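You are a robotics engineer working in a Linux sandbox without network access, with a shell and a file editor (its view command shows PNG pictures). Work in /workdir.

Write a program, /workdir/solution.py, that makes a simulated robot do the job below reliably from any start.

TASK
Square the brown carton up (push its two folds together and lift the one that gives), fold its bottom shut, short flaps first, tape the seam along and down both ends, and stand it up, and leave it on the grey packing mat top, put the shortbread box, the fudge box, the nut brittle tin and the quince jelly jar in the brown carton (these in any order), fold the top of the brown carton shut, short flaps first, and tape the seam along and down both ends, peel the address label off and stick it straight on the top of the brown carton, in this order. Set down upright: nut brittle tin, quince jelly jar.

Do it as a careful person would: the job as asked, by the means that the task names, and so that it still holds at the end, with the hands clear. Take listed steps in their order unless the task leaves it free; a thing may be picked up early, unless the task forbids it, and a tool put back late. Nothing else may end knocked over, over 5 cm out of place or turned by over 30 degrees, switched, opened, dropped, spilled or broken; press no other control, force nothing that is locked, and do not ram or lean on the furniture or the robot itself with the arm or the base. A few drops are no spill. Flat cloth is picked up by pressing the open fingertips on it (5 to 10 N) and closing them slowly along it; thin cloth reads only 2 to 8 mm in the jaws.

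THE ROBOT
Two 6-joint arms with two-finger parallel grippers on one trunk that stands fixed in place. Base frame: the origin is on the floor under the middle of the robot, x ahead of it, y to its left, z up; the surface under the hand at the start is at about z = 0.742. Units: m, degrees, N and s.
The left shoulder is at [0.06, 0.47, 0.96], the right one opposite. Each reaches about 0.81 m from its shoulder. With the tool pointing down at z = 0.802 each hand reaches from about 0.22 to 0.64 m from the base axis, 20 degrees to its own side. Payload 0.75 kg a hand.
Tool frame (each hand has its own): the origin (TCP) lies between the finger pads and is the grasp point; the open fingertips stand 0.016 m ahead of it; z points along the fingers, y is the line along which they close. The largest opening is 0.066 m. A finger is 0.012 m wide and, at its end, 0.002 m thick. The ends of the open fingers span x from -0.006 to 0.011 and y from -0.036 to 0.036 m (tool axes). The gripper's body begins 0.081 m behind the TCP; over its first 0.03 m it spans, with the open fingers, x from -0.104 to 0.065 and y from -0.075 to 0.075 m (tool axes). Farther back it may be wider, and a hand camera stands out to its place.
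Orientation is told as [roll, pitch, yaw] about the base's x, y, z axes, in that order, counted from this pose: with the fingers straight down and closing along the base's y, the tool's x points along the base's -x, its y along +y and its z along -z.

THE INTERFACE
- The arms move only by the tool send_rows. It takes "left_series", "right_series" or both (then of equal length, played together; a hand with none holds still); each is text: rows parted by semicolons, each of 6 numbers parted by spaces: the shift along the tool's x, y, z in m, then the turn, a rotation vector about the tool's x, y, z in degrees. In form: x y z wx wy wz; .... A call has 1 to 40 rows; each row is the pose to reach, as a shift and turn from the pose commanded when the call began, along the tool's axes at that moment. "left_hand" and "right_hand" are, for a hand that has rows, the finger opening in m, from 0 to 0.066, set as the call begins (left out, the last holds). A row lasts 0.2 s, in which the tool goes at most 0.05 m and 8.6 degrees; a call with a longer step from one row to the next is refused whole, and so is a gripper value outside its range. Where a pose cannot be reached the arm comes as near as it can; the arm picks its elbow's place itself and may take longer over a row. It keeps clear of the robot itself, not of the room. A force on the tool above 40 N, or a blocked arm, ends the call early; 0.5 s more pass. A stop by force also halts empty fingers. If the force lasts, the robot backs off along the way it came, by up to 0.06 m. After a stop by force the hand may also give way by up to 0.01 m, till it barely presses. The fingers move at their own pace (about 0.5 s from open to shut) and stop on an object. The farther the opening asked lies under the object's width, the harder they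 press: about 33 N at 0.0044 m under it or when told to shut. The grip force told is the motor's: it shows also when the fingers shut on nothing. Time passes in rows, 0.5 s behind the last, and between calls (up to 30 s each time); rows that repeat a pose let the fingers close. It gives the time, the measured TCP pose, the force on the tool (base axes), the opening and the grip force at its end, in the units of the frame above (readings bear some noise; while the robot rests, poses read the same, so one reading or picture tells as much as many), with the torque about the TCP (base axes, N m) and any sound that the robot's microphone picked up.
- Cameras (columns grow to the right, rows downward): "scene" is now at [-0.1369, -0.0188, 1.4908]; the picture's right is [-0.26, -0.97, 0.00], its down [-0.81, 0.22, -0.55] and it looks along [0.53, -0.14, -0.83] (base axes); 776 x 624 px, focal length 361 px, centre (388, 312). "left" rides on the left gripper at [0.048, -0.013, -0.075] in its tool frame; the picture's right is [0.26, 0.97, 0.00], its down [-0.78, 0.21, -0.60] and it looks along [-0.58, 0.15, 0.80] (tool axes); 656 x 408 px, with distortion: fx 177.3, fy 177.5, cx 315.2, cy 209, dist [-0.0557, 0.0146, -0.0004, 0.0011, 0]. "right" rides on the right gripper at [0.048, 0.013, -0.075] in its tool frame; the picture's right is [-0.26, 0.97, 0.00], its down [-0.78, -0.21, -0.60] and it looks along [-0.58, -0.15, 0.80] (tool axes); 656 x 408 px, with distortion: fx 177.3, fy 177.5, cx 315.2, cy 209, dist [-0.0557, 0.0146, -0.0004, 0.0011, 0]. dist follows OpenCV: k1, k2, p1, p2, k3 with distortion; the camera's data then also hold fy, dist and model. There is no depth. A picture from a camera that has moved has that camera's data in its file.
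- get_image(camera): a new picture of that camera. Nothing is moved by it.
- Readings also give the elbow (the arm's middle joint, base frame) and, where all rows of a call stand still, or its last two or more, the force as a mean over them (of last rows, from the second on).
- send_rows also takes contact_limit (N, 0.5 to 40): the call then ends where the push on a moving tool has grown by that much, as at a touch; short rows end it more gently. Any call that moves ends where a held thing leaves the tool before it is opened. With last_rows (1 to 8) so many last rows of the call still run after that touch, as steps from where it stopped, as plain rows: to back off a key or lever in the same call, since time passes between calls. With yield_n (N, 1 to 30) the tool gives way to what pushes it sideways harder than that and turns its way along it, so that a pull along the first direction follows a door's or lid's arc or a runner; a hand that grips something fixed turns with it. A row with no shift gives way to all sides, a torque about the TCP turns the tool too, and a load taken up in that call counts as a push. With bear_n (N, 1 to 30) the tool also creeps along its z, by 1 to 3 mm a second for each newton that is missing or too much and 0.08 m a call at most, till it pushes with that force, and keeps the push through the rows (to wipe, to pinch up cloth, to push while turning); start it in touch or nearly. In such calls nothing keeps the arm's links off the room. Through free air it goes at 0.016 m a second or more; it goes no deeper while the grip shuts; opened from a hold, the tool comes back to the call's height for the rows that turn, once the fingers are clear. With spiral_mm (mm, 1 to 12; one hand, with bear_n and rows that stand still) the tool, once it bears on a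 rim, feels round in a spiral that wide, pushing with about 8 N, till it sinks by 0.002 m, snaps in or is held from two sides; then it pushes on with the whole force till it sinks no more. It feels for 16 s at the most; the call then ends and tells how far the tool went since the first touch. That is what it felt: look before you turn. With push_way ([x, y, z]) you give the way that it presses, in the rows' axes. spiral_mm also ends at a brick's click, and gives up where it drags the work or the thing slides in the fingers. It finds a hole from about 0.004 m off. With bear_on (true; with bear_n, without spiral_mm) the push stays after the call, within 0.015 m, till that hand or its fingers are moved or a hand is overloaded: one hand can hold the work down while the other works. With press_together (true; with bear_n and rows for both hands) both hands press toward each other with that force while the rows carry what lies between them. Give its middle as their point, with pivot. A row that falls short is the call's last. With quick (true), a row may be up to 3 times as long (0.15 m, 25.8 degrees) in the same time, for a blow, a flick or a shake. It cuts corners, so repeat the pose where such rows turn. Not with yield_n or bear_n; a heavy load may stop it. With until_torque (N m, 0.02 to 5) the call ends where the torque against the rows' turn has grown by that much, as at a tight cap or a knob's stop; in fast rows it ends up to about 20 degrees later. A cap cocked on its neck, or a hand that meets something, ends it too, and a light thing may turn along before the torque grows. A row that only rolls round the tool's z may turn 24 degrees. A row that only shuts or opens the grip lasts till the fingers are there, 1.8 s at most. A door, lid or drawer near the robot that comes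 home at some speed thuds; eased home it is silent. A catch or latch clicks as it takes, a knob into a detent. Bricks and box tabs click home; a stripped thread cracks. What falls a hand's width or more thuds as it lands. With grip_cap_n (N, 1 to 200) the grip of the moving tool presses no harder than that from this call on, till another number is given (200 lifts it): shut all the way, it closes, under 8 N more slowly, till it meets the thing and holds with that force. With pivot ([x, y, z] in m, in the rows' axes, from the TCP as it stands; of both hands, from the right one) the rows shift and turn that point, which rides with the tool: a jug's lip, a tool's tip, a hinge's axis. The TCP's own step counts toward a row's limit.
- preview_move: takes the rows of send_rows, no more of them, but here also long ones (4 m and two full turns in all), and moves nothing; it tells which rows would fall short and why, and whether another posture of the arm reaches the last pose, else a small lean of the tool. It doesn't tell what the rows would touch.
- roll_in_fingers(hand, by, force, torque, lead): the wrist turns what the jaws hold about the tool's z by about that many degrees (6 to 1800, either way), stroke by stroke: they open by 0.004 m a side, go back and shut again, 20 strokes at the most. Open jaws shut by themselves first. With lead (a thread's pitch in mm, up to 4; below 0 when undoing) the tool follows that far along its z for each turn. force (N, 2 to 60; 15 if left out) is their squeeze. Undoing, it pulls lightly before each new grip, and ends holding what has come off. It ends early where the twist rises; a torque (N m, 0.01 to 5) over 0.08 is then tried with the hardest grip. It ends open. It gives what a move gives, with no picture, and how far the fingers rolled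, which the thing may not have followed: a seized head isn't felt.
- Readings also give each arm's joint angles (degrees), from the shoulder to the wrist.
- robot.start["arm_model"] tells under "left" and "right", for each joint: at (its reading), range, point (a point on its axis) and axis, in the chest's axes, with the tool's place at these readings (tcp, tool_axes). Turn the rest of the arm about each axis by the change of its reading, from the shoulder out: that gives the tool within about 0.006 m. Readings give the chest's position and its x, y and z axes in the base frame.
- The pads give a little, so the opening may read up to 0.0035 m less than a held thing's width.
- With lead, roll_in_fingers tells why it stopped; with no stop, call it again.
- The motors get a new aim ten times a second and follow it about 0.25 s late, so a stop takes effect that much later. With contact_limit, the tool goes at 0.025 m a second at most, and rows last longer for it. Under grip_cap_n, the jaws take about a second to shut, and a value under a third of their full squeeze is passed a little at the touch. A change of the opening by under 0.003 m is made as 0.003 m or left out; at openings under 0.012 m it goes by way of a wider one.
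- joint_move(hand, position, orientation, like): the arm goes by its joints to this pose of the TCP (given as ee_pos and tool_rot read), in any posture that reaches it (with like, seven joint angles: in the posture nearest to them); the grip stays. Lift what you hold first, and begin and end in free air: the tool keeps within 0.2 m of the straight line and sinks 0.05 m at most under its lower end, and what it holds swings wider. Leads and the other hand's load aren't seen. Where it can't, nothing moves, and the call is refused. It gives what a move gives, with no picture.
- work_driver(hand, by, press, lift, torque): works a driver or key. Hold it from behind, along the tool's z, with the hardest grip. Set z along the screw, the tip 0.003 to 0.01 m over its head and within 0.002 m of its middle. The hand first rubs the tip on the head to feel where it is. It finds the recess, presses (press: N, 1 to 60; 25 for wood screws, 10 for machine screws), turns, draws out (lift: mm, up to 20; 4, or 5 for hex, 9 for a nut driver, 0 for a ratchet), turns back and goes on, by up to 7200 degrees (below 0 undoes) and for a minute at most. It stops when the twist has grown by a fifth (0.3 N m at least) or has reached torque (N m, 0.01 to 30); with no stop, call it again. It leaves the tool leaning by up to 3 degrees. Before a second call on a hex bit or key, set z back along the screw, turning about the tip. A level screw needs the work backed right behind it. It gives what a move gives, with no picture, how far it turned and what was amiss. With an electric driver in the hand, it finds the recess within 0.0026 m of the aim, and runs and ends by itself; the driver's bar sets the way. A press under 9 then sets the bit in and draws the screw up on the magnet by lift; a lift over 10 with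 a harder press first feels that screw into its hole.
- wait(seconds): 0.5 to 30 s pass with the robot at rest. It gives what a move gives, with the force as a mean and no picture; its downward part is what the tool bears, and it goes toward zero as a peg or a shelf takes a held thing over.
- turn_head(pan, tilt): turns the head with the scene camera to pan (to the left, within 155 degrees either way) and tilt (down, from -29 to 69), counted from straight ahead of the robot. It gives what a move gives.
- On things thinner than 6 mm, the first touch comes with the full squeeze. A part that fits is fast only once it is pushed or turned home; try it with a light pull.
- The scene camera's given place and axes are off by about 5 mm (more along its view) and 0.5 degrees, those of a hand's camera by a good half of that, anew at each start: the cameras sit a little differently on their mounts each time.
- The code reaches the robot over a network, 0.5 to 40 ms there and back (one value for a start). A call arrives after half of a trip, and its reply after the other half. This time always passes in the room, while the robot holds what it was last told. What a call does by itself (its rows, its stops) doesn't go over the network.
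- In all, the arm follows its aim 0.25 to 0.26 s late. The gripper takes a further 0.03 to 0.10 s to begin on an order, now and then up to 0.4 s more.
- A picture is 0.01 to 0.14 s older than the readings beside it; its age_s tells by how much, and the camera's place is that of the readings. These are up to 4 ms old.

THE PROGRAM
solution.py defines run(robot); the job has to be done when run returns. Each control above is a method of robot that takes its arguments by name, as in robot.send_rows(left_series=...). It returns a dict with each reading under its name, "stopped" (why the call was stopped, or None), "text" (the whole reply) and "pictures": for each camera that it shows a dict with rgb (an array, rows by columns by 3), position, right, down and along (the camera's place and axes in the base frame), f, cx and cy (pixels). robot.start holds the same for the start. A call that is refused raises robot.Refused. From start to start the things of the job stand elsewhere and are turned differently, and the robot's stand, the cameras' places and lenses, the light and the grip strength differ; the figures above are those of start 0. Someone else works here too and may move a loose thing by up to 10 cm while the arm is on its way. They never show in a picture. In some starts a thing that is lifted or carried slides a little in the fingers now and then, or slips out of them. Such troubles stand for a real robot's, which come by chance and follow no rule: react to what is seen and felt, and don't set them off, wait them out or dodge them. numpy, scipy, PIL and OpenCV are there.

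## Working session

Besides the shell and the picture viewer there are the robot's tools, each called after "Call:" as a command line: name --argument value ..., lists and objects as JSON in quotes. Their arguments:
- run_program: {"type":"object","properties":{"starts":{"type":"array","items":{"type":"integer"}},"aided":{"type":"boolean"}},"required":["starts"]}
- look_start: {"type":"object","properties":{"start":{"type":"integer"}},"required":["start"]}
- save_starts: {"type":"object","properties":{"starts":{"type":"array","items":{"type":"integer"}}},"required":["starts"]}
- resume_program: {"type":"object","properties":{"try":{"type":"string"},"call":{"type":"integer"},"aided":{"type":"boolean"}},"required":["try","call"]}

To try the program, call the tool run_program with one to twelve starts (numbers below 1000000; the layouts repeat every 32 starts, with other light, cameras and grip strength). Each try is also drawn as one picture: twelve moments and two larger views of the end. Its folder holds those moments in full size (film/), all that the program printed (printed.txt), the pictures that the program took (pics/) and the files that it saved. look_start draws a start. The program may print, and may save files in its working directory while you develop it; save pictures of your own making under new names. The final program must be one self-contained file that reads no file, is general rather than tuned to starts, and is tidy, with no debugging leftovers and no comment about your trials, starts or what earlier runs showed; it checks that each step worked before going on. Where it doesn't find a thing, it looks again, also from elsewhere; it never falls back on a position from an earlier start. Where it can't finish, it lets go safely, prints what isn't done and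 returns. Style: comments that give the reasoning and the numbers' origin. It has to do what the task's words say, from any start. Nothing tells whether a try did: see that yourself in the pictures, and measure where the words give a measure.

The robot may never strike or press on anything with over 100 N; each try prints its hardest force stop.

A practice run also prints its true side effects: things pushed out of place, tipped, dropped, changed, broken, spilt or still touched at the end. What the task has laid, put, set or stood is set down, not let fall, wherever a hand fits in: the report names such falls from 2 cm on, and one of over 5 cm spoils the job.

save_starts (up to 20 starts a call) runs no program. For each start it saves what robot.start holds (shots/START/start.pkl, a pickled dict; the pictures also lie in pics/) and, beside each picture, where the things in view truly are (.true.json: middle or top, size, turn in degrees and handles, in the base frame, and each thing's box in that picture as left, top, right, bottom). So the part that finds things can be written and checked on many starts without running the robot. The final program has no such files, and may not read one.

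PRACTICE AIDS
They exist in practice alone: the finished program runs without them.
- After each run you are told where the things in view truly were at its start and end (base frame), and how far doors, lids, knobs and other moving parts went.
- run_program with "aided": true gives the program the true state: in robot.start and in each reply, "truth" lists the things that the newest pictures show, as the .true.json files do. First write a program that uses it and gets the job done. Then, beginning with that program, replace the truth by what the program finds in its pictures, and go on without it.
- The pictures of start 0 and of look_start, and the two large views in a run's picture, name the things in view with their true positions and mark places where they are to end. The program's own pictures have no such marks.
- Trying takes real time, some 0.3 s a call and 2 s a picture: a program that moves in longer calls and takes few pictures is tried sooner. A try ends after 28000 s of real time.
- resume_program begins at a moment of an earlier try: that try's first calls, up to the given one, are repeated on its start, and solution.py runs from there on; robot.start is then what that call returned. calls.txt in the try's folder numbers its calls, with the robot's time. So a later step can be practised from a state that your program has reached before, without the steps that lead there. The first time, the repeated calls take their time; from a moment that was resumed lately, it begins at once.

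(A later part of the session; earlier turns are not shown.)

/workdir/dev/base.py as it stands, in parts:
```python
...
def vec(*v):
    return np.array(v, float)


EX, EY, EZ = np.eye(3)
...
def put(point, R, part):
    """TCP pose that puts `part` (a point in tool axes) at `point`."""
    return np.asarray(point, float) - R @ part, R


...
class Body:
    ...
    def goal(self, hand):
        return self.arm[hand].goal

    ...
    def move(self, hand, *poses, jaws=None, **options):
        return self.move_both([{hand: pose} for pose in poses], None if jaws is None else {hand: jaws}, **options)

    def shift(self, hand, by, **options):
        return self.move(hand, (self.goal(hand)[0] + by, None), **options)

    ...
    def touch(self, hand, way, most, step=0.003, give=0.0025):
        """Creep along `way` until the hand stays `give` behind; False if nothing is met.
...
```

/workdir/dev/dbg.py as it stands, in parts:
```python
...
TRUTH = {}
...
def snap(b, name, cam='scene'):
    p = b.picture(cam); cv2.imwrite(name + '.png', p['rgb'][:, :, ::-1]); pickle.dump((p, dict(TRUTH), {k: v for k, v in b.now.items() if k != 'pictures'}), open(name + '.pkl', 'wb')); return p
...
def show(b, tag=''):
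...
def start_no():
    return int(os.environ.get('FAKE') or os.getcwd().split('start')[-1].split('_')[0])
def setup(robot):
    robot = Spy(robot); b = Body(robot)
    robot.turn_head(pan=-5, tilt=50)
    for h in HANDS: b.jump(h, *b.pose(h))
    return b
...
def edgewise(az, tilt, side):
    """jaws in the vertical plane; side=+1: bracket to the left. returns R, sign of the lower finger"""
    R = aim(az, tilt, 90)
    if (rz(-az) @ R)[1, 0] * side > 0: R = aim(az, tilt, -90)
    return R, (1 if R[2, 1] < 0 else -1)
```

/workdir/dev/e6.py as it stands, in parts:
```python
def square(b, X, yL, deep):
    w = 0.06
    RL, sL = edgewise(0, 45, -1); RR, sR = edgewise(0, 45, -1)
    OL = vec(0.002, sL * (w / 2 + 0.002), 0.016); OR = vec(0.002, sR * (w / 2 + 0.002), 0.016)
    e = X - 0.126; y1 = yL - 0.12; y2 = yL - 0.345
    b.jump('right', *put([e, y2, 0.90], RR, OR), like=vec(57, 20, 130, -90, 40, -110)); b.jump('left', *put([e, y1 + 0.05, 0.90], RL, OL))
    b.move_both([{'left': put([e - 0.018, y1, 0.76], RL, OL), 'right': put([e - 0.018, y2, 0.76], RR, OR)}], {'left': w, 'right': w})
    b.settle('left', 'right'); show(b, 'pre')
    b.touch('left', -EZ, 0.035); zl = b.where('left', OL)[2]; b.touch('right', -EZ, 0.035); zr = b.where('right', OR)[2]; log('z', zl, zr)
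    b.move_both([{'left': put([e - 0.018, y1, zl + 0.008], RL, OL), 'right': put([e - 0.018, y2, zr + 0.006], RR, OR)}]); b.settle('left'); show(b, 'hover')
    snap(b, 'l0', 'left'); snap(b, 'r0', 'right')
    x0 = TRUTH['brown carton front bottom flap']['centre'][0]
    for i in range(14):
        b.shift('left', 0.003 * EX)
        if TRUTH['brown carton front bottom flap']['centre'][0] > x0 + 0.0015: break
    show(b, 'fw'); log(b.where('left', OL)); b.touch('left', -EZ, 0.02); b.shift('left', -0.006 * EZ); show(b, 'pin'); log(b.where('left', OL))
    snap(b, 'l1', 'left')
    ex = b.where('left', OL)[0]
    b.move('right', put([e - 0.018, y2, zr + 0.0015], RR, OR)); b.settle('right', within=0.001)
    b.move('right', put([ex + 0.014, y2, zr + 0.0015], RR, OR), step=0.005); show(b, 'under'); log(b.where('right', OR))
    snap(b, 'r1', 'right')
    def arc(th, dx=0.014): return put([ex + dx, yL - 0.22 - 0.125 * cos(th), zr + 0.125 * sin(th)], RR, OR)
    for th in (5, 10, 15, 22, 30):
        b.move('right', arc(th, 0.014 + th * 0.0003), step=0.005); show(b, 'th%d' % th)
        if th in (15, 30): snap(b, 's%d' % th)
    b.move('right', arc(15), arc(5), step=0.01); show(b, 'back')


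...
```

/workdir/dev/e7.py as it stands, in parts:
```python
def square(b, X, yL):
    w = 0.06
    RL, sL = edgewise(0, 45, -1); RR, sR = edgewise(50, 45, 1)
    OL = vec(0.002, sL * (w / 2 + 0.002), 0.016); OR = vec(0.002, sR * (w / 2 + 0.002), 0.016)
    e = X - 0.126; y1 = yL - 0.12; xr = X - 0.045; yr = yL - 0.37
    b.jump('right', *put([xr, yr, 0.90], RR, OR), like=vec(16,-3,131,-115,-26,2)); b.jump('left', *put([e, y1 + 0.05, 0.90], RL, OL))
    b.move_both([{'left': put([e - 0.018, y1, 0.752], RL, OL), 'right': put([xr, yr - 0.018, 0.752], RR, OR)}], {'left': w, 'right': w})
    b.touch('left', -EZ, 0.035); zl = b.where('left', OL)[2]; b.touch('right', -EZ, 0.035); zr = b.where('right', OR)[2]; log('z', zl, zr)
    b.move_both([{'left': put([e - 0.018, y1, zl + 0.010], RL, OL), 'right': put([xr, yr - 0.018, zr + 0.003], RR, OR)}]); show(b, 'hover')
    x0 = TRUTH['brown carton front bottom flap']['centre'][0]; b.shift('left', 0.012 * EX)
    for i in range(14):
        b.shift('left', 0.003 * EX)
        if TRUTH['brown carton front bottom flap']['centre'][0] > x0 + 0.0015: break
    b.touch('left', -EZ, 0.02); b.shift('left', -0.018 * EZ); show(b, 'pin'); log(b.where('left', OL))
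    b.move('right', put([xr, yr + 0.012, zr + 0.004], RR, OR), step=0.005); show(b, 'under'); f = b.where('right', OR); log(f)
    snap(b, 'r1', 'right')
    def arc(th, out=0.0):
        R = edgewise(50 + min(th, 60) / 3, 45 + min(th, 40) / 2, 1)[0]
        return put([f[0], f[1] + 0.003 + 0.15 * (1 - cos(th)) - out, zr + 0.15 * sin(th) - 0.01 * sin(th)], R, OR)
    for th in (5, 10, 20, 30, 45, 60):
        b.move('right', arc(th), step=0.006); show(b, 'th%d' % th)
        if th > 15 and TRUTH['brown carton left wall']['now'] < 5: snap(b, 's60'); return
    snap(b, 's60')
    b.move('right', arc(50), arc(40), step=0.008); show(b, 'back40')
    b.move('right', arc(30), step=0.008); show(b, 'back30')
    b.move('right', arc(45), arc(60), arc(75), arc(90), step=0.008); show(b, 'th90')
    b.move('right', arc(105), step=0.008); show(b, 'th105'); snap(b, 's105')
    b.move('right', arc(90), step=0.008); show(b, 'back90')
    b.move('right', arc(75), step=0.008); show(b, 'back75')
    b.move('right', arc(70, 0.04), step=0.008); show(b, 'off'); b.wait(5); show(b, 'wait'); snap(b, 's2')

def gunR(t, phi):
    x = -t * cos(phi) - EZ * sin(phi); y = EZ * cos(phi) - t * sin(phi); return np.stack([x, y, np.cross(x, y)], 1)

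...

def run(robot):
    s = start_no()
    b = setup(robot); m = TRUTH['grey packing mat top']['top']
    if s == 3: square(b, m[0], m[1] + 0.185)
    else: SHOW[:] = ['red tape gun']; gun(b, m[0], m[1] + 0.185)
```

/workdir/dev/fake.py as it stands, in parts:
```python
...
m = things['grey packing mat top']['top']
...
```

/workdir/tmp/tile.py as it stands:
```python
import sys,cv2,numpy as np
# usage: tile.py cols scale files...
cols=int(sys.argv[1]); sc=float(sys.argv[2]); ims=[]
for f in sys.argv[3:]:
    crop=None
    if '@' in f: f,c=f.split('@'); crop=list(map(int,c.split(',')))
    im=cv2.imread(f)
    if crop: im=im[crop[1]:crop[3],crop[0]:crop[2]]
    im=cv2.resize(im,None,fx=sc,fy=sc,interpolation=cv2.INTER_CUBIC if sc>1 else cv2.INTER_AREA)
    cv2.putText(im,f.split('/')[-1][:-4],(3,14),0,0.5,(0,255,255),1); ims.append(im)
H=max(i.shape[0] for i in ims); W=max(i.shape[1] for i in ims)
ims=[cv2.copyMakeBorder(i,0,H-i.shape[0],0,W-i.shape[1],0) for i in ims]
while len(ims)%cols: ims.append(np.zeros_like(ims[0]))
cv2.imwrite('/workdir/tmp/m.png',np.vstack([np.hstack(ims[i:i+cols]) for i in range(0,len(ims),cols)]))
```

Call:
run_program --starts '[3,26]' --aided true

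```text
start 3: the program ran to its end; ended at 33 s after 34 calls; force stops 0; side effects: parcel right is still touched; parcel back bottom is still touched; picture: runs/017_start3/film.png
truly, at the start (base frame, m): grey packing mat top top [0.46, -0.11, 0.741], turned -90.0 degrees; shortbread box middle [0.375, 0.25, 0.76], turned -2.0 degrees; brown carton inside top [0.415, -0.035, 0.82], turned -90.0 degrees; fudge box middle [0.316, 0.156, 0.758], turned 25.0 degrees; nut brittle tin middle [0.424, 0.127, 0.771], turned -161.0 degrees; quince jelly jar middle [0.48, 0.274, 0.769], turned -54.0 degrees; address label middle [0.58, 0.2, 0.815], turned -90.0 degrees; brown carton front bottom flap middle [0.371, -0.035, 0.743], turned to 0.0 degrees (shut 90.0, open 0.0); brown carton left bottom flap middle [0.375, 0.0, 0.75], turned to 0.0 degrees (shut 90.0, open 0.0); brown carton back bottom flap middle [0.371, -0.185, 0.752], turned to 0.0 degrees (shut 90.0, open 0.0); brown carton left wall middle [0.46, 0.0, 0.75], turned to 2.0 degrees (shut 90.0, open 0.0); brown carton back wall middle [0.46, -0.185, 0.752], turned to 178.0 degrees (shut 90.0, open 0.0); label feeder middle [0.606, 0.2, 0.777], turned -90.0 degrees; brown carton left top flap middle [0.545, 0.0, 0.75], turned to 0.0 degrees (shut 90.0, open 0.0); brown carton front top flap middle [0.549, -0.035, 0.743], turned to 0.0 degrees (shut 90.0, open 0.0); brown carton back top flap middle [0.549, -0.185, 0.752], turned to 0.0 degrees (shut 90.0, open 0.0)
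truly, at the end (base frame, m): grey packing mat top top [0.46, -0.11, 0.741], turned -90.0 degrees; shortbread box middle [0.375, 0.25, 0.76], turned -2.0 degrees; brown carton inside top [0.423, -0.001, 0.845], turned -88.0 degrees; fudge box middle [0.316, 0.156, 0.758], turned 25.0 degrees; nut brittle tin middle [0.424, 0.127, 0.771], turned -161.0 degrees; quince jelly jar middle [0.48, 0.274, 0.769], turned -54.0 degrees; address label middle [0.58, 0.2, 0.815], turned -90.0 degrees; brown carton front bottom flap middle [0.381, -0.022, 0.771], turned to 0.6 degrees (shut 90.0, open 0.0); brown carton left bottom flap middle [0.384, 0.014, 0.768], turned to -0.3 degrees (shut 90.0, open 0.0); brown carton right wall middle [0.475, -0.198, 0.821], turned to 2.0 degrees (shut 90.0, open 0.0); brown carton right bottom flap middle [0.39, -0.201, 0.818], turned to -3.1 degrees (shut 90.0, open 0.0); brown carton back bottom flap middle [0.385, -0.165, 0.815], turned to 3.6 degrees (shut 90.0, open 0.0); brown carton back wall middle [0.474, -0.162, 0.819], turned to 178.0 degrees (shut 90.0, open 0.0); brown carton left wall middle [0.469, 0.016, 0.769], turned to 2.0 degrees (shut 90.0, open 0.0); brown carton right top flap middle [0.56, -0.195, 0.823], turned to -0.0 degrees (shut 90.0, open 0.0); brown carton back top flap middle [0.562, -0.159, 0.821], turned to 0.0 degrees (shut 90.0, open 0.0)
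truly, parts that move: brown carton front bottom flap turns from 90 (shut) to 0 (open) degrees: 0 at the start, -0.9 to 0.6 on the way, 0.6 at the end; brown carton left bottom flap turns from 90 (shut) to 0 (open) degrees: 0 at the start, -0.3 to 1.9 on the way, -0.3 at the end; brown carton back bottom flap turns from 90 (shut) to 0 (open) degrees: 0 at the start, 0 to 3.6 on the way, 3.6 at the end; brown carton left wall turns from 90 (shut) to 0 (open) degrees: 2 at the start, 2 to 16.6 on the way, 2 at the end; brown carton back wall turns from 90 (shut) to 0 (open) degrees: 178 at the start, 163.4 to 178 on the way, 178 at the end; brown carton left top flap turns from 90 (shut) to 0 (open) degrees: 0 at the start, 0 to 0 on the way, 0 at the end; brown carton front top flap turns from 90 (shut) to 0 (open) degrees: 0 at the start, 0 to 0 on the way, 0 at the end; brown carton back top flap turns from 90 (shut) to 0 (open) degrees: 0 at the start, 0 to 0 on the way, 0 at the end

start 26: the program ran to its end; ended at 70 s after 45 calls; force stops 0; side effects: parcel left is still touched; parcel gun is still touched; picture: runs/017_start26/film.png
truly, at the start (base frame, m): grey packing mat top top [0.46, -0.11, 0.741], turned -90.0 degrees; shortbread box middle [0.315, 0.218, 0.76], turned 80.0 degrees; brown carton inside top [0.415, -0.035, 0.82], turned -90.0 degrees; fudge box middle [0.446, 0.148, 0.758], turned -69.0 degrees; nut brittle tin middle [0.624, 0.066, 0.772], turned 6.0 degrees; quince jelly jar middle [0.51, 0.304, 0.769], turned 175.0 degrees; address label middle [0.58, 0.2, 0.815], turned -90.0 degrees; brown carton back bottom flap middle [0.371, -0.185, 0.752], turned to 0.0 degrees (shut 90.0, open 0.0); brown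 carton front bottom flap middle [0.371, -0.035, 0.743], turned to 0.0 degrees (shut 90.0, open 0.0); brown carton back wall middle [0.46, -0.185, 0.752], turned to 178.0 degrees (shut 90.0, open 0.0); brown carton left bottom flap middle [0.375, 0.0, 0.75], turned to 0.0 degrees (shut 90.0, open 0.0); brown carton left wall middle [0.46, 0.0, 0.75], turned to 2.0 degrees (shut 90.0, open 0.0); brown carton back top flap middle [0.549, -0.185, 0.752], turned to 0.0 degrees (shut 90.0, open 0.0); brown carton front top flap middle [0.549, -0.035, 0.743], turned to 0.0 degrees (shut 90.0, open 0.0); brown carton left top flap middle [0.545, 0.0, 0.75], turned to 0.0 degrees (shut 90.0, open 0.0); red tape gun middle [0.479, -0.413, 0.769], turned 5.0 degrees
truly, at the end (base frame, m): grey packing mat top top [0.46, -0.11, 0.741], turned -90.0 degrees; shortbread box middle [0.315, 0.218, 0.76], turned 80.0 degrees; brown carton inside top [0.421, -0.04, 0.82], turned -91.0 degrees; fudge box middle [0.446, 0.148, 0.758], turned -69.0 degrees; nut brittle tin middle [0.624, 0.066, 0.772], turned 6.0 degrees; quince jelly jar middle [0.51, 0.304, 0.769], turned 175.0 degrees; address label middle [0.58, 0.2, 0.815], turned -90.0 degrees; brown carton left wall middle [0.466, -0.005, 0.75], turned to 2.0 degrees (shut 90.0, open 0.0); red tape gun middle [0.458, -0.244, 0.95], turned 0.0 degrees; brown carton left top flap middle [0.551, -0.006, 0.75], turned to 0.0 degrees (shut 90.0, open 0.0); brown carton front top flap middle [0.555, -0.042, 0.743], turned to 0.1 degrees (shut 90.0, open 0.0); brown carton left bottom flap middle [0.381, -0.004, 0.75], turned to 0.0 degrees (shut 90.0, open 0.0); brown carton front bottom flap middle [0.377, -0.039, 0.743], turned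 to 0.0 degrees (shut 90.0, open 0.0); brown carton back wall middle [0.464, -0.19, 0.752], turned to 178.0 degrees (shut 90.0, open 0.0); brown carton back top flap middle [0.553, -0.191, 0.752], turned to 0.4 degrees (shut 90.0, open 0.0); brown carton back bottom flap middle [0.375, -0.189, 0.752], turned to 0.0 degrees (shut 90.0, open 0.0)
truly, parts that move: brown carton back bottom flap turns from 90 (shut) to 0 (open) degrees: 0 at the start, 0 to 0 on the way, 0 at the end; brown carton front bottom flap turns from 90 (shut) to 0 (open) degrees: 0 at the start, 0 to 0 on the way, 0 at the end; brown carton back wall turns from 90 (shut) to 0 (open) degrees: 178 at the start, 178 to 178 on the way, 178 at the end; brown carton left bottom flap turns from 90 (shut) to 0 (open) degrees: 0 at the start, 0 to 0 on the way, 0 at the end; brown carton left wall turns from 90 (shut) to 0 (open) degrees: 2 at the start, 2 to 2 on the way, 2 at the end; brown carton back top flap turns from 90 (shut) to 0 (open) degrees: 0 at the start, 0 to 0.4 on the way, 0.4 at the end; brown carton front top flap turns from 90 (shut) to 0 (open) degrees: 0 at the start, 0 to 0.1 on the way, 0.1 at the end; brown carton left top flap turns from 90 (shut) to 0 (open) degrees: 0 at the start, 0 to 0 on the way, 0 at the end
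```

```bash
cd /workdir && for s in 3 26; do cat runs/017_start$s/log.txt | cut -c1-170; echo; done; python3 tmp/tile.py 4 1.5 runs/017_start26/h{0,1,2,3}.png@350,220,580,400 $(ls runs/017_start3/s{60,105,2}.png | sed 's/$/@310,200,540,380/')
```

```text
z 0.7377 0.7396
#19 hover wL2 | l e[-2  1 -1] F[ 2 -5 -4] r e[ 3 -2  1] F[ 4  0 -5]
#26 pin wL2 | l e[ 0 -7 13] F[-5  9 14] r e[ 2 -2  1] F[ 3 -1 -4]
[ 0.3407 -0.0518  0.7399]
#27 under wL2 | l e[ 0 -7 13] F[-4  9 13] r e[ 3 -3  0] F[-4 -4  2]
[ 0.4183 -0.2865  0.7439]
#29 th5 wL5 wR5 | l e[ 1 -7 13] F[-4  8 12] r e[ 1 -2 -1] F[ 4  0 -5]
#30 th10 wL9 wR9 | l e[ 1 -7 13] F[-3  6 12] r e[ 2 -2 -1] F[ 4 -1 -6]
#31 th20 bL1 wL17 wR17 | l e[ 1 -7 13] F[-4  8 13] r e[ 1 -5 -4] F[  7   0 -10]
#32 th30 bF-1 bL2 wL15 wR15 | l e[ 3 -7 18] F[-7 12 19] r e[  3 -13  -9] F[  6  -4 -15]
#33 th45 bB4 bR-3 wL2 wR2 | l e[ 3 -6 12] F[-5  8 14] r e[  8 -14  -4] F[  2  -5 -10]

#14 grip wL2 gun[0.479, -0.415, 0.769] y6 t0 | l e[ 5 -5 14] F[-7  6 12] r e[ 1  0 -1] F[ 0 -2  8]
#15 up wL2 gun[0.476, -0.41, 0.907] y7 t32 | l e[ 5 -5 13] F[-5  6 12] r e[-3  1 -4] F[ 2  0 -8]
#20 use wL2 gun[0.442, -0.245, 0.94] y-1 t92 | l e[ 5 -5 13] F[-4  4 11] r e[0 0 0] F[ 1  0 -8]
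#24 press wL2 gun[0.469, -0.245, 0.901] y-2 t91 | l e[ 5 -6 13] F[-4  4 10] r e[ 2  2 10] F[0 0 5]
#25 roll 0.0217 wL2 gun[0.393, -0.246, 0.9] y-3 t90 | l e[ 6 -6 13] F[-3  3 11] r e[ 4  1 10] F[ 4  1 -2]
#26 up wL2 gun[0.381, -0.243, 0.949] y-2 t91 | l e[ 6 -6 13] F[-3  3 11] r e[-1  1 -1] F[ 1  0 -8]
#30 press wL2 wR2 gun[0.423, -0.257, 0.844] y-7 t89 | l e[ 6 -6 13] F[-3  2 10] r e[3 3 5] F[-1  0  0]
TEXT 31 right hand out of reach, approached as far as the arm can: row 9 (row 9: the arm would meet the robot's body; short by 0.005 m and 0.0 degrees)
#31 roll 0.0217 wL2 gun[0.375, -0.258, 0.843] y-8 t88 | l e[0 0 0] F[-3  2 10] r e[0 0 0] F[4 0 0]
#32 up wL2 gun[0.35, -0.259, 0.891] y-7 t89 | l e[0 0 0] F[-2  3 10] r e[-1  0  1] F[  0   0 -12]
#36 press wL2 gun[0.568, -0.239, 0.903] y140 t94 | l e[1 0 0] F[-1  1 10] r e[-2 -1  5] F[ 0 -1  3]
#37 roll 0.0217 wL2 gun[0.491, -0.236, 0.904] y140 t94 | l e[1 1 0] F[0 0 9] r e[-1  1  6] F[ 7  0 -1]
#38 up wL2 gun[0.487, -0.236, 0.95] y144 t93 | l e[1 1 0] F[ 0  1 11] r e[-4  0 -1] F[ 2  0 -8]
#42 press wL2 gun[0.385, -0.245, 0.904] y-2 t91 | l e[2 1 0] F[-1  1  9] r e[-2  1  5] F[0 0 2]
#43 roll 0.0217 wL2 gun[0.463, -0.245, 0.905] y-1 t92 | l e[2 1 0] F[-1  0  9] r e[-3  2  5] F[-5 -1  0]
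#44 up wL2 gun[0.458, -0.244, 0.95] y0 t92 | l e[2 1 0] F[0 1 9] r e[-3 -1 -1] F[ 0  1 -9]
ls: cannot access 'runs/017_start3/s105.png': No such file or directory
ls: cannot access 'runs/017_start3/s2.png': No such file or directory
```

View /workdir/tmp/m.png

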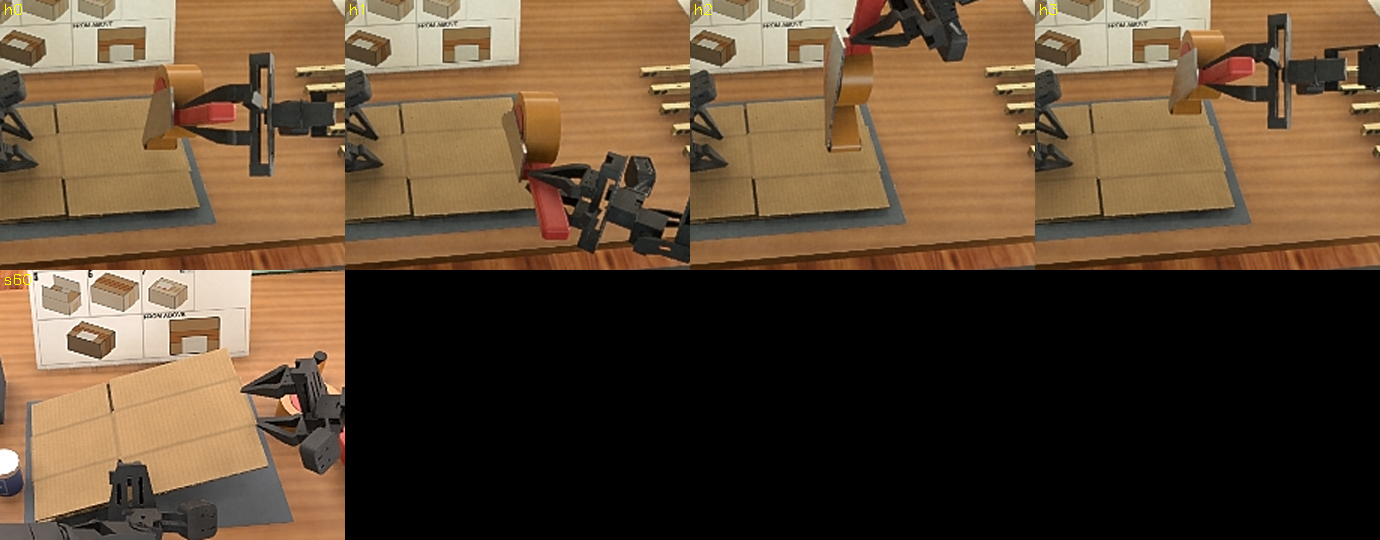

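```bash
cd /workdir
python3 - <<'E'
s=open('dev/e7.py').read()
s=s[:s.index('def gunR')]
s=s.replace("def square(b, X, yL):","def square(b, X, yL, tl):").replace("edgewise(0, 45, -1)","edgewise(0, tl, -1)").replace("OL = vec(0.002, sL * (w / 2 + 0.002), 0.016)","OL = vec(0.002, sL * 0.002, 0.016)").replace("{'left': w, 'right': w}","{'left': 0.0, 'right': w}")
s=s.replace("zl + 0.010]","zl + 0.008]").replace("b.touch('left', -EZ, 0.02); b.shift('left', -0.018 * EZ)","b.shift('left', vec(0.004, 0, -0.02), step=0.005)")
s=s.replace("        b.move('right', arc(th), step=0.006); show(b, 'th%d' % th)\n","""        if th == 45:
            p, R = b.goal('left'); b.move('left', put(p + R @ OL, edgewise(0, max(tl, 42), -1)[0], OL), swing=3); show(b, 'lean')
        b.move('right', arc(th), step=0.006); show(b, 'th%d' % th)\n""").replace("(5, 10, 20, 30, 45, 60)","(10, 20, 30, 45, 60)")
s=s.replace("yr + 0.012, zr + 0.004","yr + 0.006, zr + 0.004").replace("    snap(b, 'r1', 'right')\n","")
s+='''
def run(robot):
    s = start_no()
    b = setup(robot); m = TRUTH['grey packing mat top']['top']
    square(b, m[0], m[1] + 0.185, {3: 25, 35: 35, 67: 45}[s])
'''
open('dev/e8.py','w').write(s)
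E
./mk e8; for s in 3 67; do python3 dev/fake.py $s; done
```

```text
fake 3 ok: calls 34 time 32
fake 67 ok: calls 34 time 32
```

Call:
run_program --starts '[3,35,67]' --aided true

```text
start 3: the program ran to its end; ended at 32 s after 35 calls; force stops 0; side effects: parcel left bottom is still touched; picture: runs/018_start3/film.png
truly, at the start (base frame, m): grey packing mat top top [0.46, -0.11, 0.741], turned -90.0 degrees; shortbread box middle [0.375, 0.25, 0.76], turned -2.0 degrees; brown carton inside top [0.415, -0.035, 0.82], turned -90.0 degrees; fudge box middle [0.316, 0.156, 0.758], turned 25.0 degrees; nut brittle tin middle [0.424, 0.127, 0.771], turned -161.0 degrees; quince jelly jar middle [0.48, 0.274, 0.769], turned -54.0 degrees; address label middle [0.58, 0.2, 0.815], turned -90.0 degrees; brown carton front bottom flap middle [0.371, -0.035, 0.743], turned to 0.0 degrees (shut 90.0, open 0.0); brown carton left bottom flap middle [0.375, 0.0, 0.75], turned to 0.0 degrees (shut 90.0, open 0.0); brown carton back bottom flap middle [0.371, -0.185, 0.752], turned to 0.0 degrees (shut 90.0, open 0.0); brown carton left wall middle [0.46, 0.0, 0.75], turned to 2.0 degrees (shut 90.0, open 0.0); brown carton back wall middle [0.46, -0.185, 0.752], turned to 178.0 degrees (shut 90.0, open 0.0); label feeder middle [0.606, 0.2, 0.777], turned -90.0 degrees; brown carton left top flap middle [0.545, 0.0, 0.75], turned to 0.0 degrees (shut 90.0, open 0.0); brown carton front top flap middle [0.549, -0.035, 0.743], turned to 0.0 degrees (shut 90.0, open 0.0); brown carton back top flap middle [0.549, -0.185, 0.752], turned to 0.0 degrees (shut 90.0, open 0.0)
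truly, at the end (base frame, m): grey packing mat top top [0.46, -0.11, 0.741], turned -90.0 degrees; shortbread box middle [0.375, 0.25, 0.76], turned -2.0 degrees; brown carton inside top [0.421, -0.042, 0.82], turned -90.0 degrees; fudge box middle [0.316, 0.156, 0.758], turned 25.0 degrees; nut brittle tin middle [0.424, 0.127, 0.771], turned -161.0 degrees; quince jelly jar middle [0.48, 0.274, 0.769], turned -54.0 degrees; address label middle [0.58, 0.2, 0.815], turned -90.0 degrees; brown carton front bottom flap middle [0.377, -0.042, 0.743], turned to -0.0 degrees (shut 90.0, open 0.0); brown carton left bottom flap middle [0.381, -0.007, 0.749], turned to 0.5 degrees (shut 90.0, open 0.0); brown carton right wall middle [0.466, -0.227, 0.746], turned to 2.0 degrees (shut 90.0, open 0.0); brown carton left wall middle [0.466, -0.007, 0.75], turned to 2.0 degrees (shut 90.0, open 0.0); brown carton right bottom flap middle [0.382, -0.227, 0.746], turned to -0.0 degrees (shut 90.0, open 0.0); brown carton back wall middle [0.466, -0.192, 0.752], turned to 178.0 degrees (shut 90.0, open 0.0); brown carton back bottom flap middle [0.377, -0.192, 0.752], turned to 0.0 degrees (shut 90.0, open 0.0); red tape gun middle [0.479, -0.413, 0.769], turned 5.0 degrees; brown carton right top flap middle [0.551, -0.227, 0.746], turned to -0.0 degrees (shut 90.0, open 0.0)
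truly, parts that move: brown carton front bottom flap turns from 90 (shut) to 0 (open) degrees: 0 at the start, 0 to 0 on the way, -0 at the end; brown carton left bottom flap turns from 90 (shut) to 0 (open) degrees: 0 at the start, 0 to 0.5 on the way, 0.5 at the end; brown carton back bottom flap turns from 90 (shut) to 0 (open) degrees: 0 at the start, 0 to 0 on the way, 0 at the end; brown carton left wall turns from 90 (shut) to 0 (open) degrees: 2 at the start, 2 to 2 on the way, 2 at the end; brown carton back wall turns from 90 (shut) to 0 (open) degrees: 178 at the start, 178 to 178 on the way, 178 at the end; brown carton left top flap turns from 90 (shut) to 0 (open) degrees: 0 at the start, 0 to 0 on the way, 0 at the end; brown carton front top flap turns from 90 (shut) to 0 (open) degrees: 0 at the start, 0 to 0 on the way, -0 at the end; brown carton back top flap turns from 90 (shut) to 0 (open) degrees: 0 at the start, 0 to 0 on the way, 0 at the end

start 35: the program ran to its end; ended at 32 s after 32 calls; force stops 0; side effects: parcel front bottom is still touched; picture: runs/018_start35/film.png
truly, at the start (base frame, m): brown carton middle [0.46, -0.035, 0.743], turned -90.0 degrees; grey packing mat top top [0.46, -0.11, 0.741], turned -90.0 degrees; shortbread box middle [0.375, 0.25, 0.76], turned -2.0 degrees; brown carton inside top [0.415, -0.035, 0.82], turned -90.0 degrees; fudge box middle [0.316, 0.156, 0.758], turned 25.0 degrees; nut brittle tin middle [0.424, 0.127, 0.771], turned -161.0 degrees; quince jelly jar middle [0.48, 0.274, 0.769], turned -54.0 degrees; address label middle [0.58, 0.2, 0.815], turned -90.0 degrees; brown carton front bottom flap middle [0.371, -0.035, 0.743], turned to 0.0 degrees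 (shut 90.0, open 0.0); brown carton left bottom flap middle [0.375, 0.0, 0.75], turned to 0.0 degrees (shut 90.0, open 0.0); brown carton back bottom flap middle [0.371, -0.185, 0.752], turned to 0.0 degrees (shut 90.0, open 0.0); brown carton left wall middle [0.46, 0.0, 0.75], turned to 2.0 degrees (shut 90.0, open 0.0); brown carton back wall middle [0.46, -0.185, 0.752], turned to 178.0 degrees (shut 90.0, open 0.0); brown carton left top flap middle [0.545, 0.0, 0.75], turned to 0.0 degrees (shut 90.0, open 0.0); brown carton front top flap middle [0.549, -0.035, 0.743], turned to 0.0 degrees (shut 90.0, open 0.0); brown carton back top flap middle [0.549, -0.185, 0.752], turned to 0.0 degrees (shut 90.0, open 0.0)
truly, at the end (base frame, m): brown carton middle [0.471, -0.036, 0.743], turned -89.0 degrees; grey packing mat top top [0.46, -0.11, 0.741], turned -90.0 degrees; shortbread box middle [0.375, 0.25, 0.76], turned -2.0 degrees; brown carton inside top [0.427, -0.037, 0.82], turned -89.0 degrees; fudge box middle [0.316, 0.156, 0.758], turned 25.0 degrees; nut brittle tin middle [0.424, 0.127, 0.771], turned -161.0 degrees; quince jelly jar middle [0.48, 0.274, 0.769], turned -54.0 degrees; address label middle [0.58, 0.2, 0.815], turned -90.0 degrees; brown carton front bottom flap middle [0.383, -0.038, 0.743], turned to -0.1 degrees (shut 90.0, open 0.0); brown carton left bottom flap middle [0.386, -0.003, 0.751], turned to 0.4 degrees (shut 90.0, open 0.0); brown carton back bottom flap middle [0.385, -0.188, 0.755], turned to 0.0 degrees (shut 90.0, open 0.0); brown carton right wall middle [0.474, -0.222, 0.747], turned to 3.0 degrees (shut 90.0, open 0.0); brown carton right bottom flap middle [0.39, -0.223, 0.747], turned to -0.0 degrees (shut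 90.0, open 0.0); brown carton left wall middle [0.471, -0.001, 0.751], turned to 3.0 degrees (shut 90.0, open 0.0); brown carton back wall middle [0.474, -0.186, 0.755], turned to 177.0 degrees (shut 90.0, open 0.0); brown carton back top flap middle [0.563, -0.185, 0.755], turned to 0.0 degrees (shut 90.0, open 0.0)
truly, parts that move: brown carton front bottom flap turns from 90 (shut) to 0 (open) degrees: 0 at the start, -0.1 to 0 on the way, -0.1 at the end; brown carton left bottom flap turns from 90 (shut) to 0 (open) degrees: 0 at the start, 0 to 0.4 on the way, 0.4 at the end; brown carton back bottom flap turns from 90 (shut) to 0 (open) degrees: 0 at the start, 0 to 0 on the way, 0 at the end; brown carton left wall turns from 90 (shut) to 0 (open) degrees: 2 at the start, 2 to 26.5 on the way, 3 at the end; brown carton back wall turns from 90 (shut) to 0 (open) degrees: 178 at the start, 153.5 to 178 on the way, 177 at the end; brown carton left top flap turns from 90 (shut) to 0 (open) degrees: 0 at the start, 0 to 0 on the way, 0 at the end; brown carton front top flap turns from 90 (shut) to 0 (open) degrees: 0 at the start, 0 to 0 on the way, 0 at the end; brown carton back top flap turns from 90 (shut) to 0 (open) degrees: 0 at the start, 0 to 0 on the way, 0 at the end

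start 67: the program ran to its end; ended at 34 s after 37 calls; force stops 0; side effects: parcel left bottom is still touched; picture: runs/018_start67/film.png
truly, at the start (base frame, m): brown carton middle [0.46, -0.035, 0.743], turned -90.0 degrees; grey packing mat top top [0.46, -0.11, 0.741], turned -90.0 degrees; shortbread box middle [0.375, 0.25, 0.76], turned -2.0 degrees; brown carton inside top [0.415, -0.035, 0.82], turned -90.0 degrees; fudge box middle [0.316, 0.156, 0.758], turned 25.0 degrees; nut brittle tin middle [0.424, 0.127, 0.771], turned -161.0 degrees; quince jelly jar middle [0.48, 0.274, 0.769], turned -54.0 degrees; address label middle [0.58, 0.2, 0.815], turned -90.0 degrees; brown carton back bottom flap middle [0.371, -0.185, 0.752], turned to 0.0 degrees (shut 90.0, open 0.0); brown carton front bottom flap middle [0.371, -0.035, 0.743], turned to 0.0 degrees (shut 90.0, open 0.0); brown carton left bottom flap middle [0.375, 0.0, 0.75], turned to 0.0 degrees (shut 90.0, open 0.0); brown carton back wall middle [0.46, -0.185, 0.752], turned to 178.0 degrees (shut 90.0, open 0.0); brown carton left wall middle [0.46, 0.0, 0.75], turned to 2.0 degrees (shut 90.0, open 0.0); brown carton back top flap middle [0.549, -0.185, 0.752], turned to 0.0 degrees (shut 90.0, open 0.0); brown carton front top flap middle [0.549, -0.035, 0.743], turned to 0.0 degrees (shut 90.0, open 0.0); brown carton left top flap middle [0.545, 0.0, 0.75], turned to 0.0 degrees (shut 90.0, open 0.0)
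truly, at the end (base frame, m): brown carton middle [0.46, -0.035, 0.743], turned -90.0 degrees; grey packing mat top top [0.46, -0.11, 0.741], turned -90.0 degrees; shortbread box middle [0.375, 0.25, 0.76], turned -2.0 degrees; brown carton inside top [0.416, -0.035, 0.82], turned -90.0 degrees; fudge box middle [0.316, 0.156, 0.758], turned 25.0 degrees; nut brittle tin middle [0.424, 0.127, 0.771], turned -161.0 degrees; quince jelly jar middle [0.48, 0.274, 0.769], turned -54.0 degrees; address label middle [0.58, 0.2, 0.815], turned -90.0 degrees; brown carton front bottom flap middle [0.371, -0.035, 0.743], turned to -0.0 degrees (shut 90.0, open 0.0); brown carton left bottom flap middle [0.375, 0.0, 0.749], turned to 0.4 degrees (shut 90.0, open 0.0); brown carton right wall middle [0.46, -0.221, 0.746], turned to 2.0 degrees (shut 90.0, open 0.0); brown carton left wall middle [0.46, 0.0, 0.75], turned to 2.0 degrees (shut 90.0, open 0.0); brown carton right bottom flap middle [0.375, -0.22, 0.746], turned to -0.0 degrees (shut 90.0, open 0.0); brown carton back bottom flap middle [0.372, -0.185, 0.752], turned to 0.0 degrees (shut 90.0, open 0.0); brown carton back wall middle [0.46, -0.185, 0.752], turned to 178.0 degrees (shut 90.0, open 0.0); red tape gun middle [0.479, -0.413, 0.769], turned 5.0 degrees
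truly, parts that move: brown carton back bottom flap turns from 90 (shut) to 0 (open) degrees: 0 at the start, 0 to 0 on the way, 0 at the end; brown carton front bottom flap turns from 90 (shut) to 0 (open) degrees: 0 at the start, 0 to 0 on the way, -0 at the end; brown carton left bottom flap turns from 90 (shut) to 0 (open) degrees: 0 at the start, 0 to 0.4 on the way, 0.4 at the end; brown carton back wall turns from 90 (shut) to 0 (open) degrees: 178 at the start, 178 to 178 on the way, 178 at the end; brown carton left wall turns from 90 (shut) to 0 (open) degrees: 2 at the start, 2 to 2 on the way, 2 at the end; brown carton back top flap turns from 90 (shut) to 0 (open) degrees: 0 at the start, 0 to 0 on the way, 0 at the end; brown carton front top flap turns from 90 (shut) to 0 (open) degrees: 0 at the start, 0 to 0 on the way, -0 at the end; brown carton left top flap turns from 90 (shut) to 0 (open) degrees: 0 at the start, 0 to 0 on the way, 0 at the end
```

```bash
cd /workdir && for s in 3 35 67; do cat runs/018_start$s/log.txt | cut -c1-170; echo; done; python3 tmp/tile.py 3 1.2 $(ls runs/018_start*/s{60,105,2}.png | sed 's/$/@230,150,600,420/')
```

```text
z 0.7458 0.7402
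#15 hover wL2 | l e[ 1 -2  2] F[ 2 -6 -4] r e[ 6 -1  2] F[ 3  1 -6]
#31 pin wL2 | l e[ 1 -9 16] F[-7 10 16] r e[ 4 -1  3] F[ 1  0 -3]
[ 0.3752 -0.0539  0.75  ]
#32 under wL2 | l e[ 1 -9 16] F[-6  9 15] r e[ 3 -3  3] F[-3 -1  2]
[ 0.4185 -0.2916  0.7471]
#33 th10 wL2 | l e[  2 -10  16] F[-2 -1 15] r e[1 1 2] F[ 4  2 -4]
#34 th20 wL2 | l e[  2 -10  16] F[-1 -1 16] r e[1 0 2] F[ 3  1 -4]

z 0.7376 0.7397
#19 hover wL2 ton[0.46, -0.035, 0.743] y-90 t0 | l e[0 2 0] F[ 2 -9 -4] r e[ 2 -1  2] F[ 3  0 -4]
#25 pin wL2 ton[0.469, -0.041, 0.743] y-91 t0 | l e[ 1 -8 14] F[-4 10 15] r e[ 1 -2  2] F[ 3  1 -4]
[ 0.3458 -0.0531  0.7399]
#26 under wL2 ton[0.469, -0.041, 0.743] y-91 t0 | l e[ 2 -8 14] F[-5  9 15] r e[ 4 -2  3] F[-3 -2  2]
[ 0.419  -0.2909  0.7469]
#27 th10 wL7 ton[0.47, -0.04, 0.743] y-90 t0 | l e[ 2 -8 14] F[-5  9 14] r e[ 2 -3 -1] F[ 2 -1 -6]
#28 th20 wL17 ton[0.47, -0.04, 0.743] y-90 t0 | l e[ 3 -8 14] F[-4  8 14] r e[ 2 -4 -2] F[ 4 -2 -7]
#29 th30 wL26 ton[0.471, -0.039, 0.743] y-90 t0 | l e[ 3 -8 14] F[-3  8 13] r e[ 2 -5  0] F[ 3  0 -5]
#30 lean wL25 ton[0.471, -0.039, 0.743] y-90 t0 | l e[ 5 -6 13] F[ 1 -3  9] r e[ 2 -6  1] F[ 1 -2 -5]
#31 th45 wL3 ton[0.471, -0.036, 0.743] y-89 t0 | l e[ 5 -5 13] F[ 1 -3 11] r e[ 1 -1  2] F[-1  0 -3]

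TEXT 10 the left wrist leant on something, up to 5 N
TEXT 11 the left wrist leant on something, up to 5 N
TEXT 12 the left wrist leant on something, up to 5 N
TEXT 13 the left wrist leant on something, up to 5 N
TEXT 14 the left wrist leant on something, up to 4 N
TEXT 15 the left wrist leant on something, up to 4 N
TEXT 16 the left wrist leant on something, up to 4 N
z 0.7464 0.7395
TEXT 17 the left wrist leant on something, up to 5 N
#17 hover wL2 ton[0.46, -0.035, 0.743] y-90 t0 | l e[1 1 2] F[ 1 -8 -5] r e[ 4 -2  0] F[ 3  1 -6]
#33 pin wL2 ton[0.46, -0.035, 0.743] y-90 t0 | l e[ 1 -7 13] F[-4  8 12] r e[ 2 -3  1] F[ 2  0 -3]
[ 0.3757 -0.0526  0.7472]
#34 under wL2 ton[0.46, -0.035, 0.743] y-90 t0 | l e[ 2 -8 13] F[-3  4 11] r e[ 3 -1  3] F[-4 -2  2]
[ 0.4184 -0.2895  0.7466]
#35 th10 wL2 ton[0.46, -0.035, 0.743] y-90 t0 | l e[ 2 -8 13] F[-3  4 10] r e[1 0 1] F[ 4  2 -4]
#36 th20 wL2 ton[0.46, -0.035, 0.743] y-90 t0 | l e[ 2 -8 13] F[-3  5 11] r e[1 0 2] F[ 4  1 -4]
ls: cannot access 'runs/018_start*/s105.png': No such file or directory
ls: cannot access 'runs/018_start*/s2.png': No such file or directory
```

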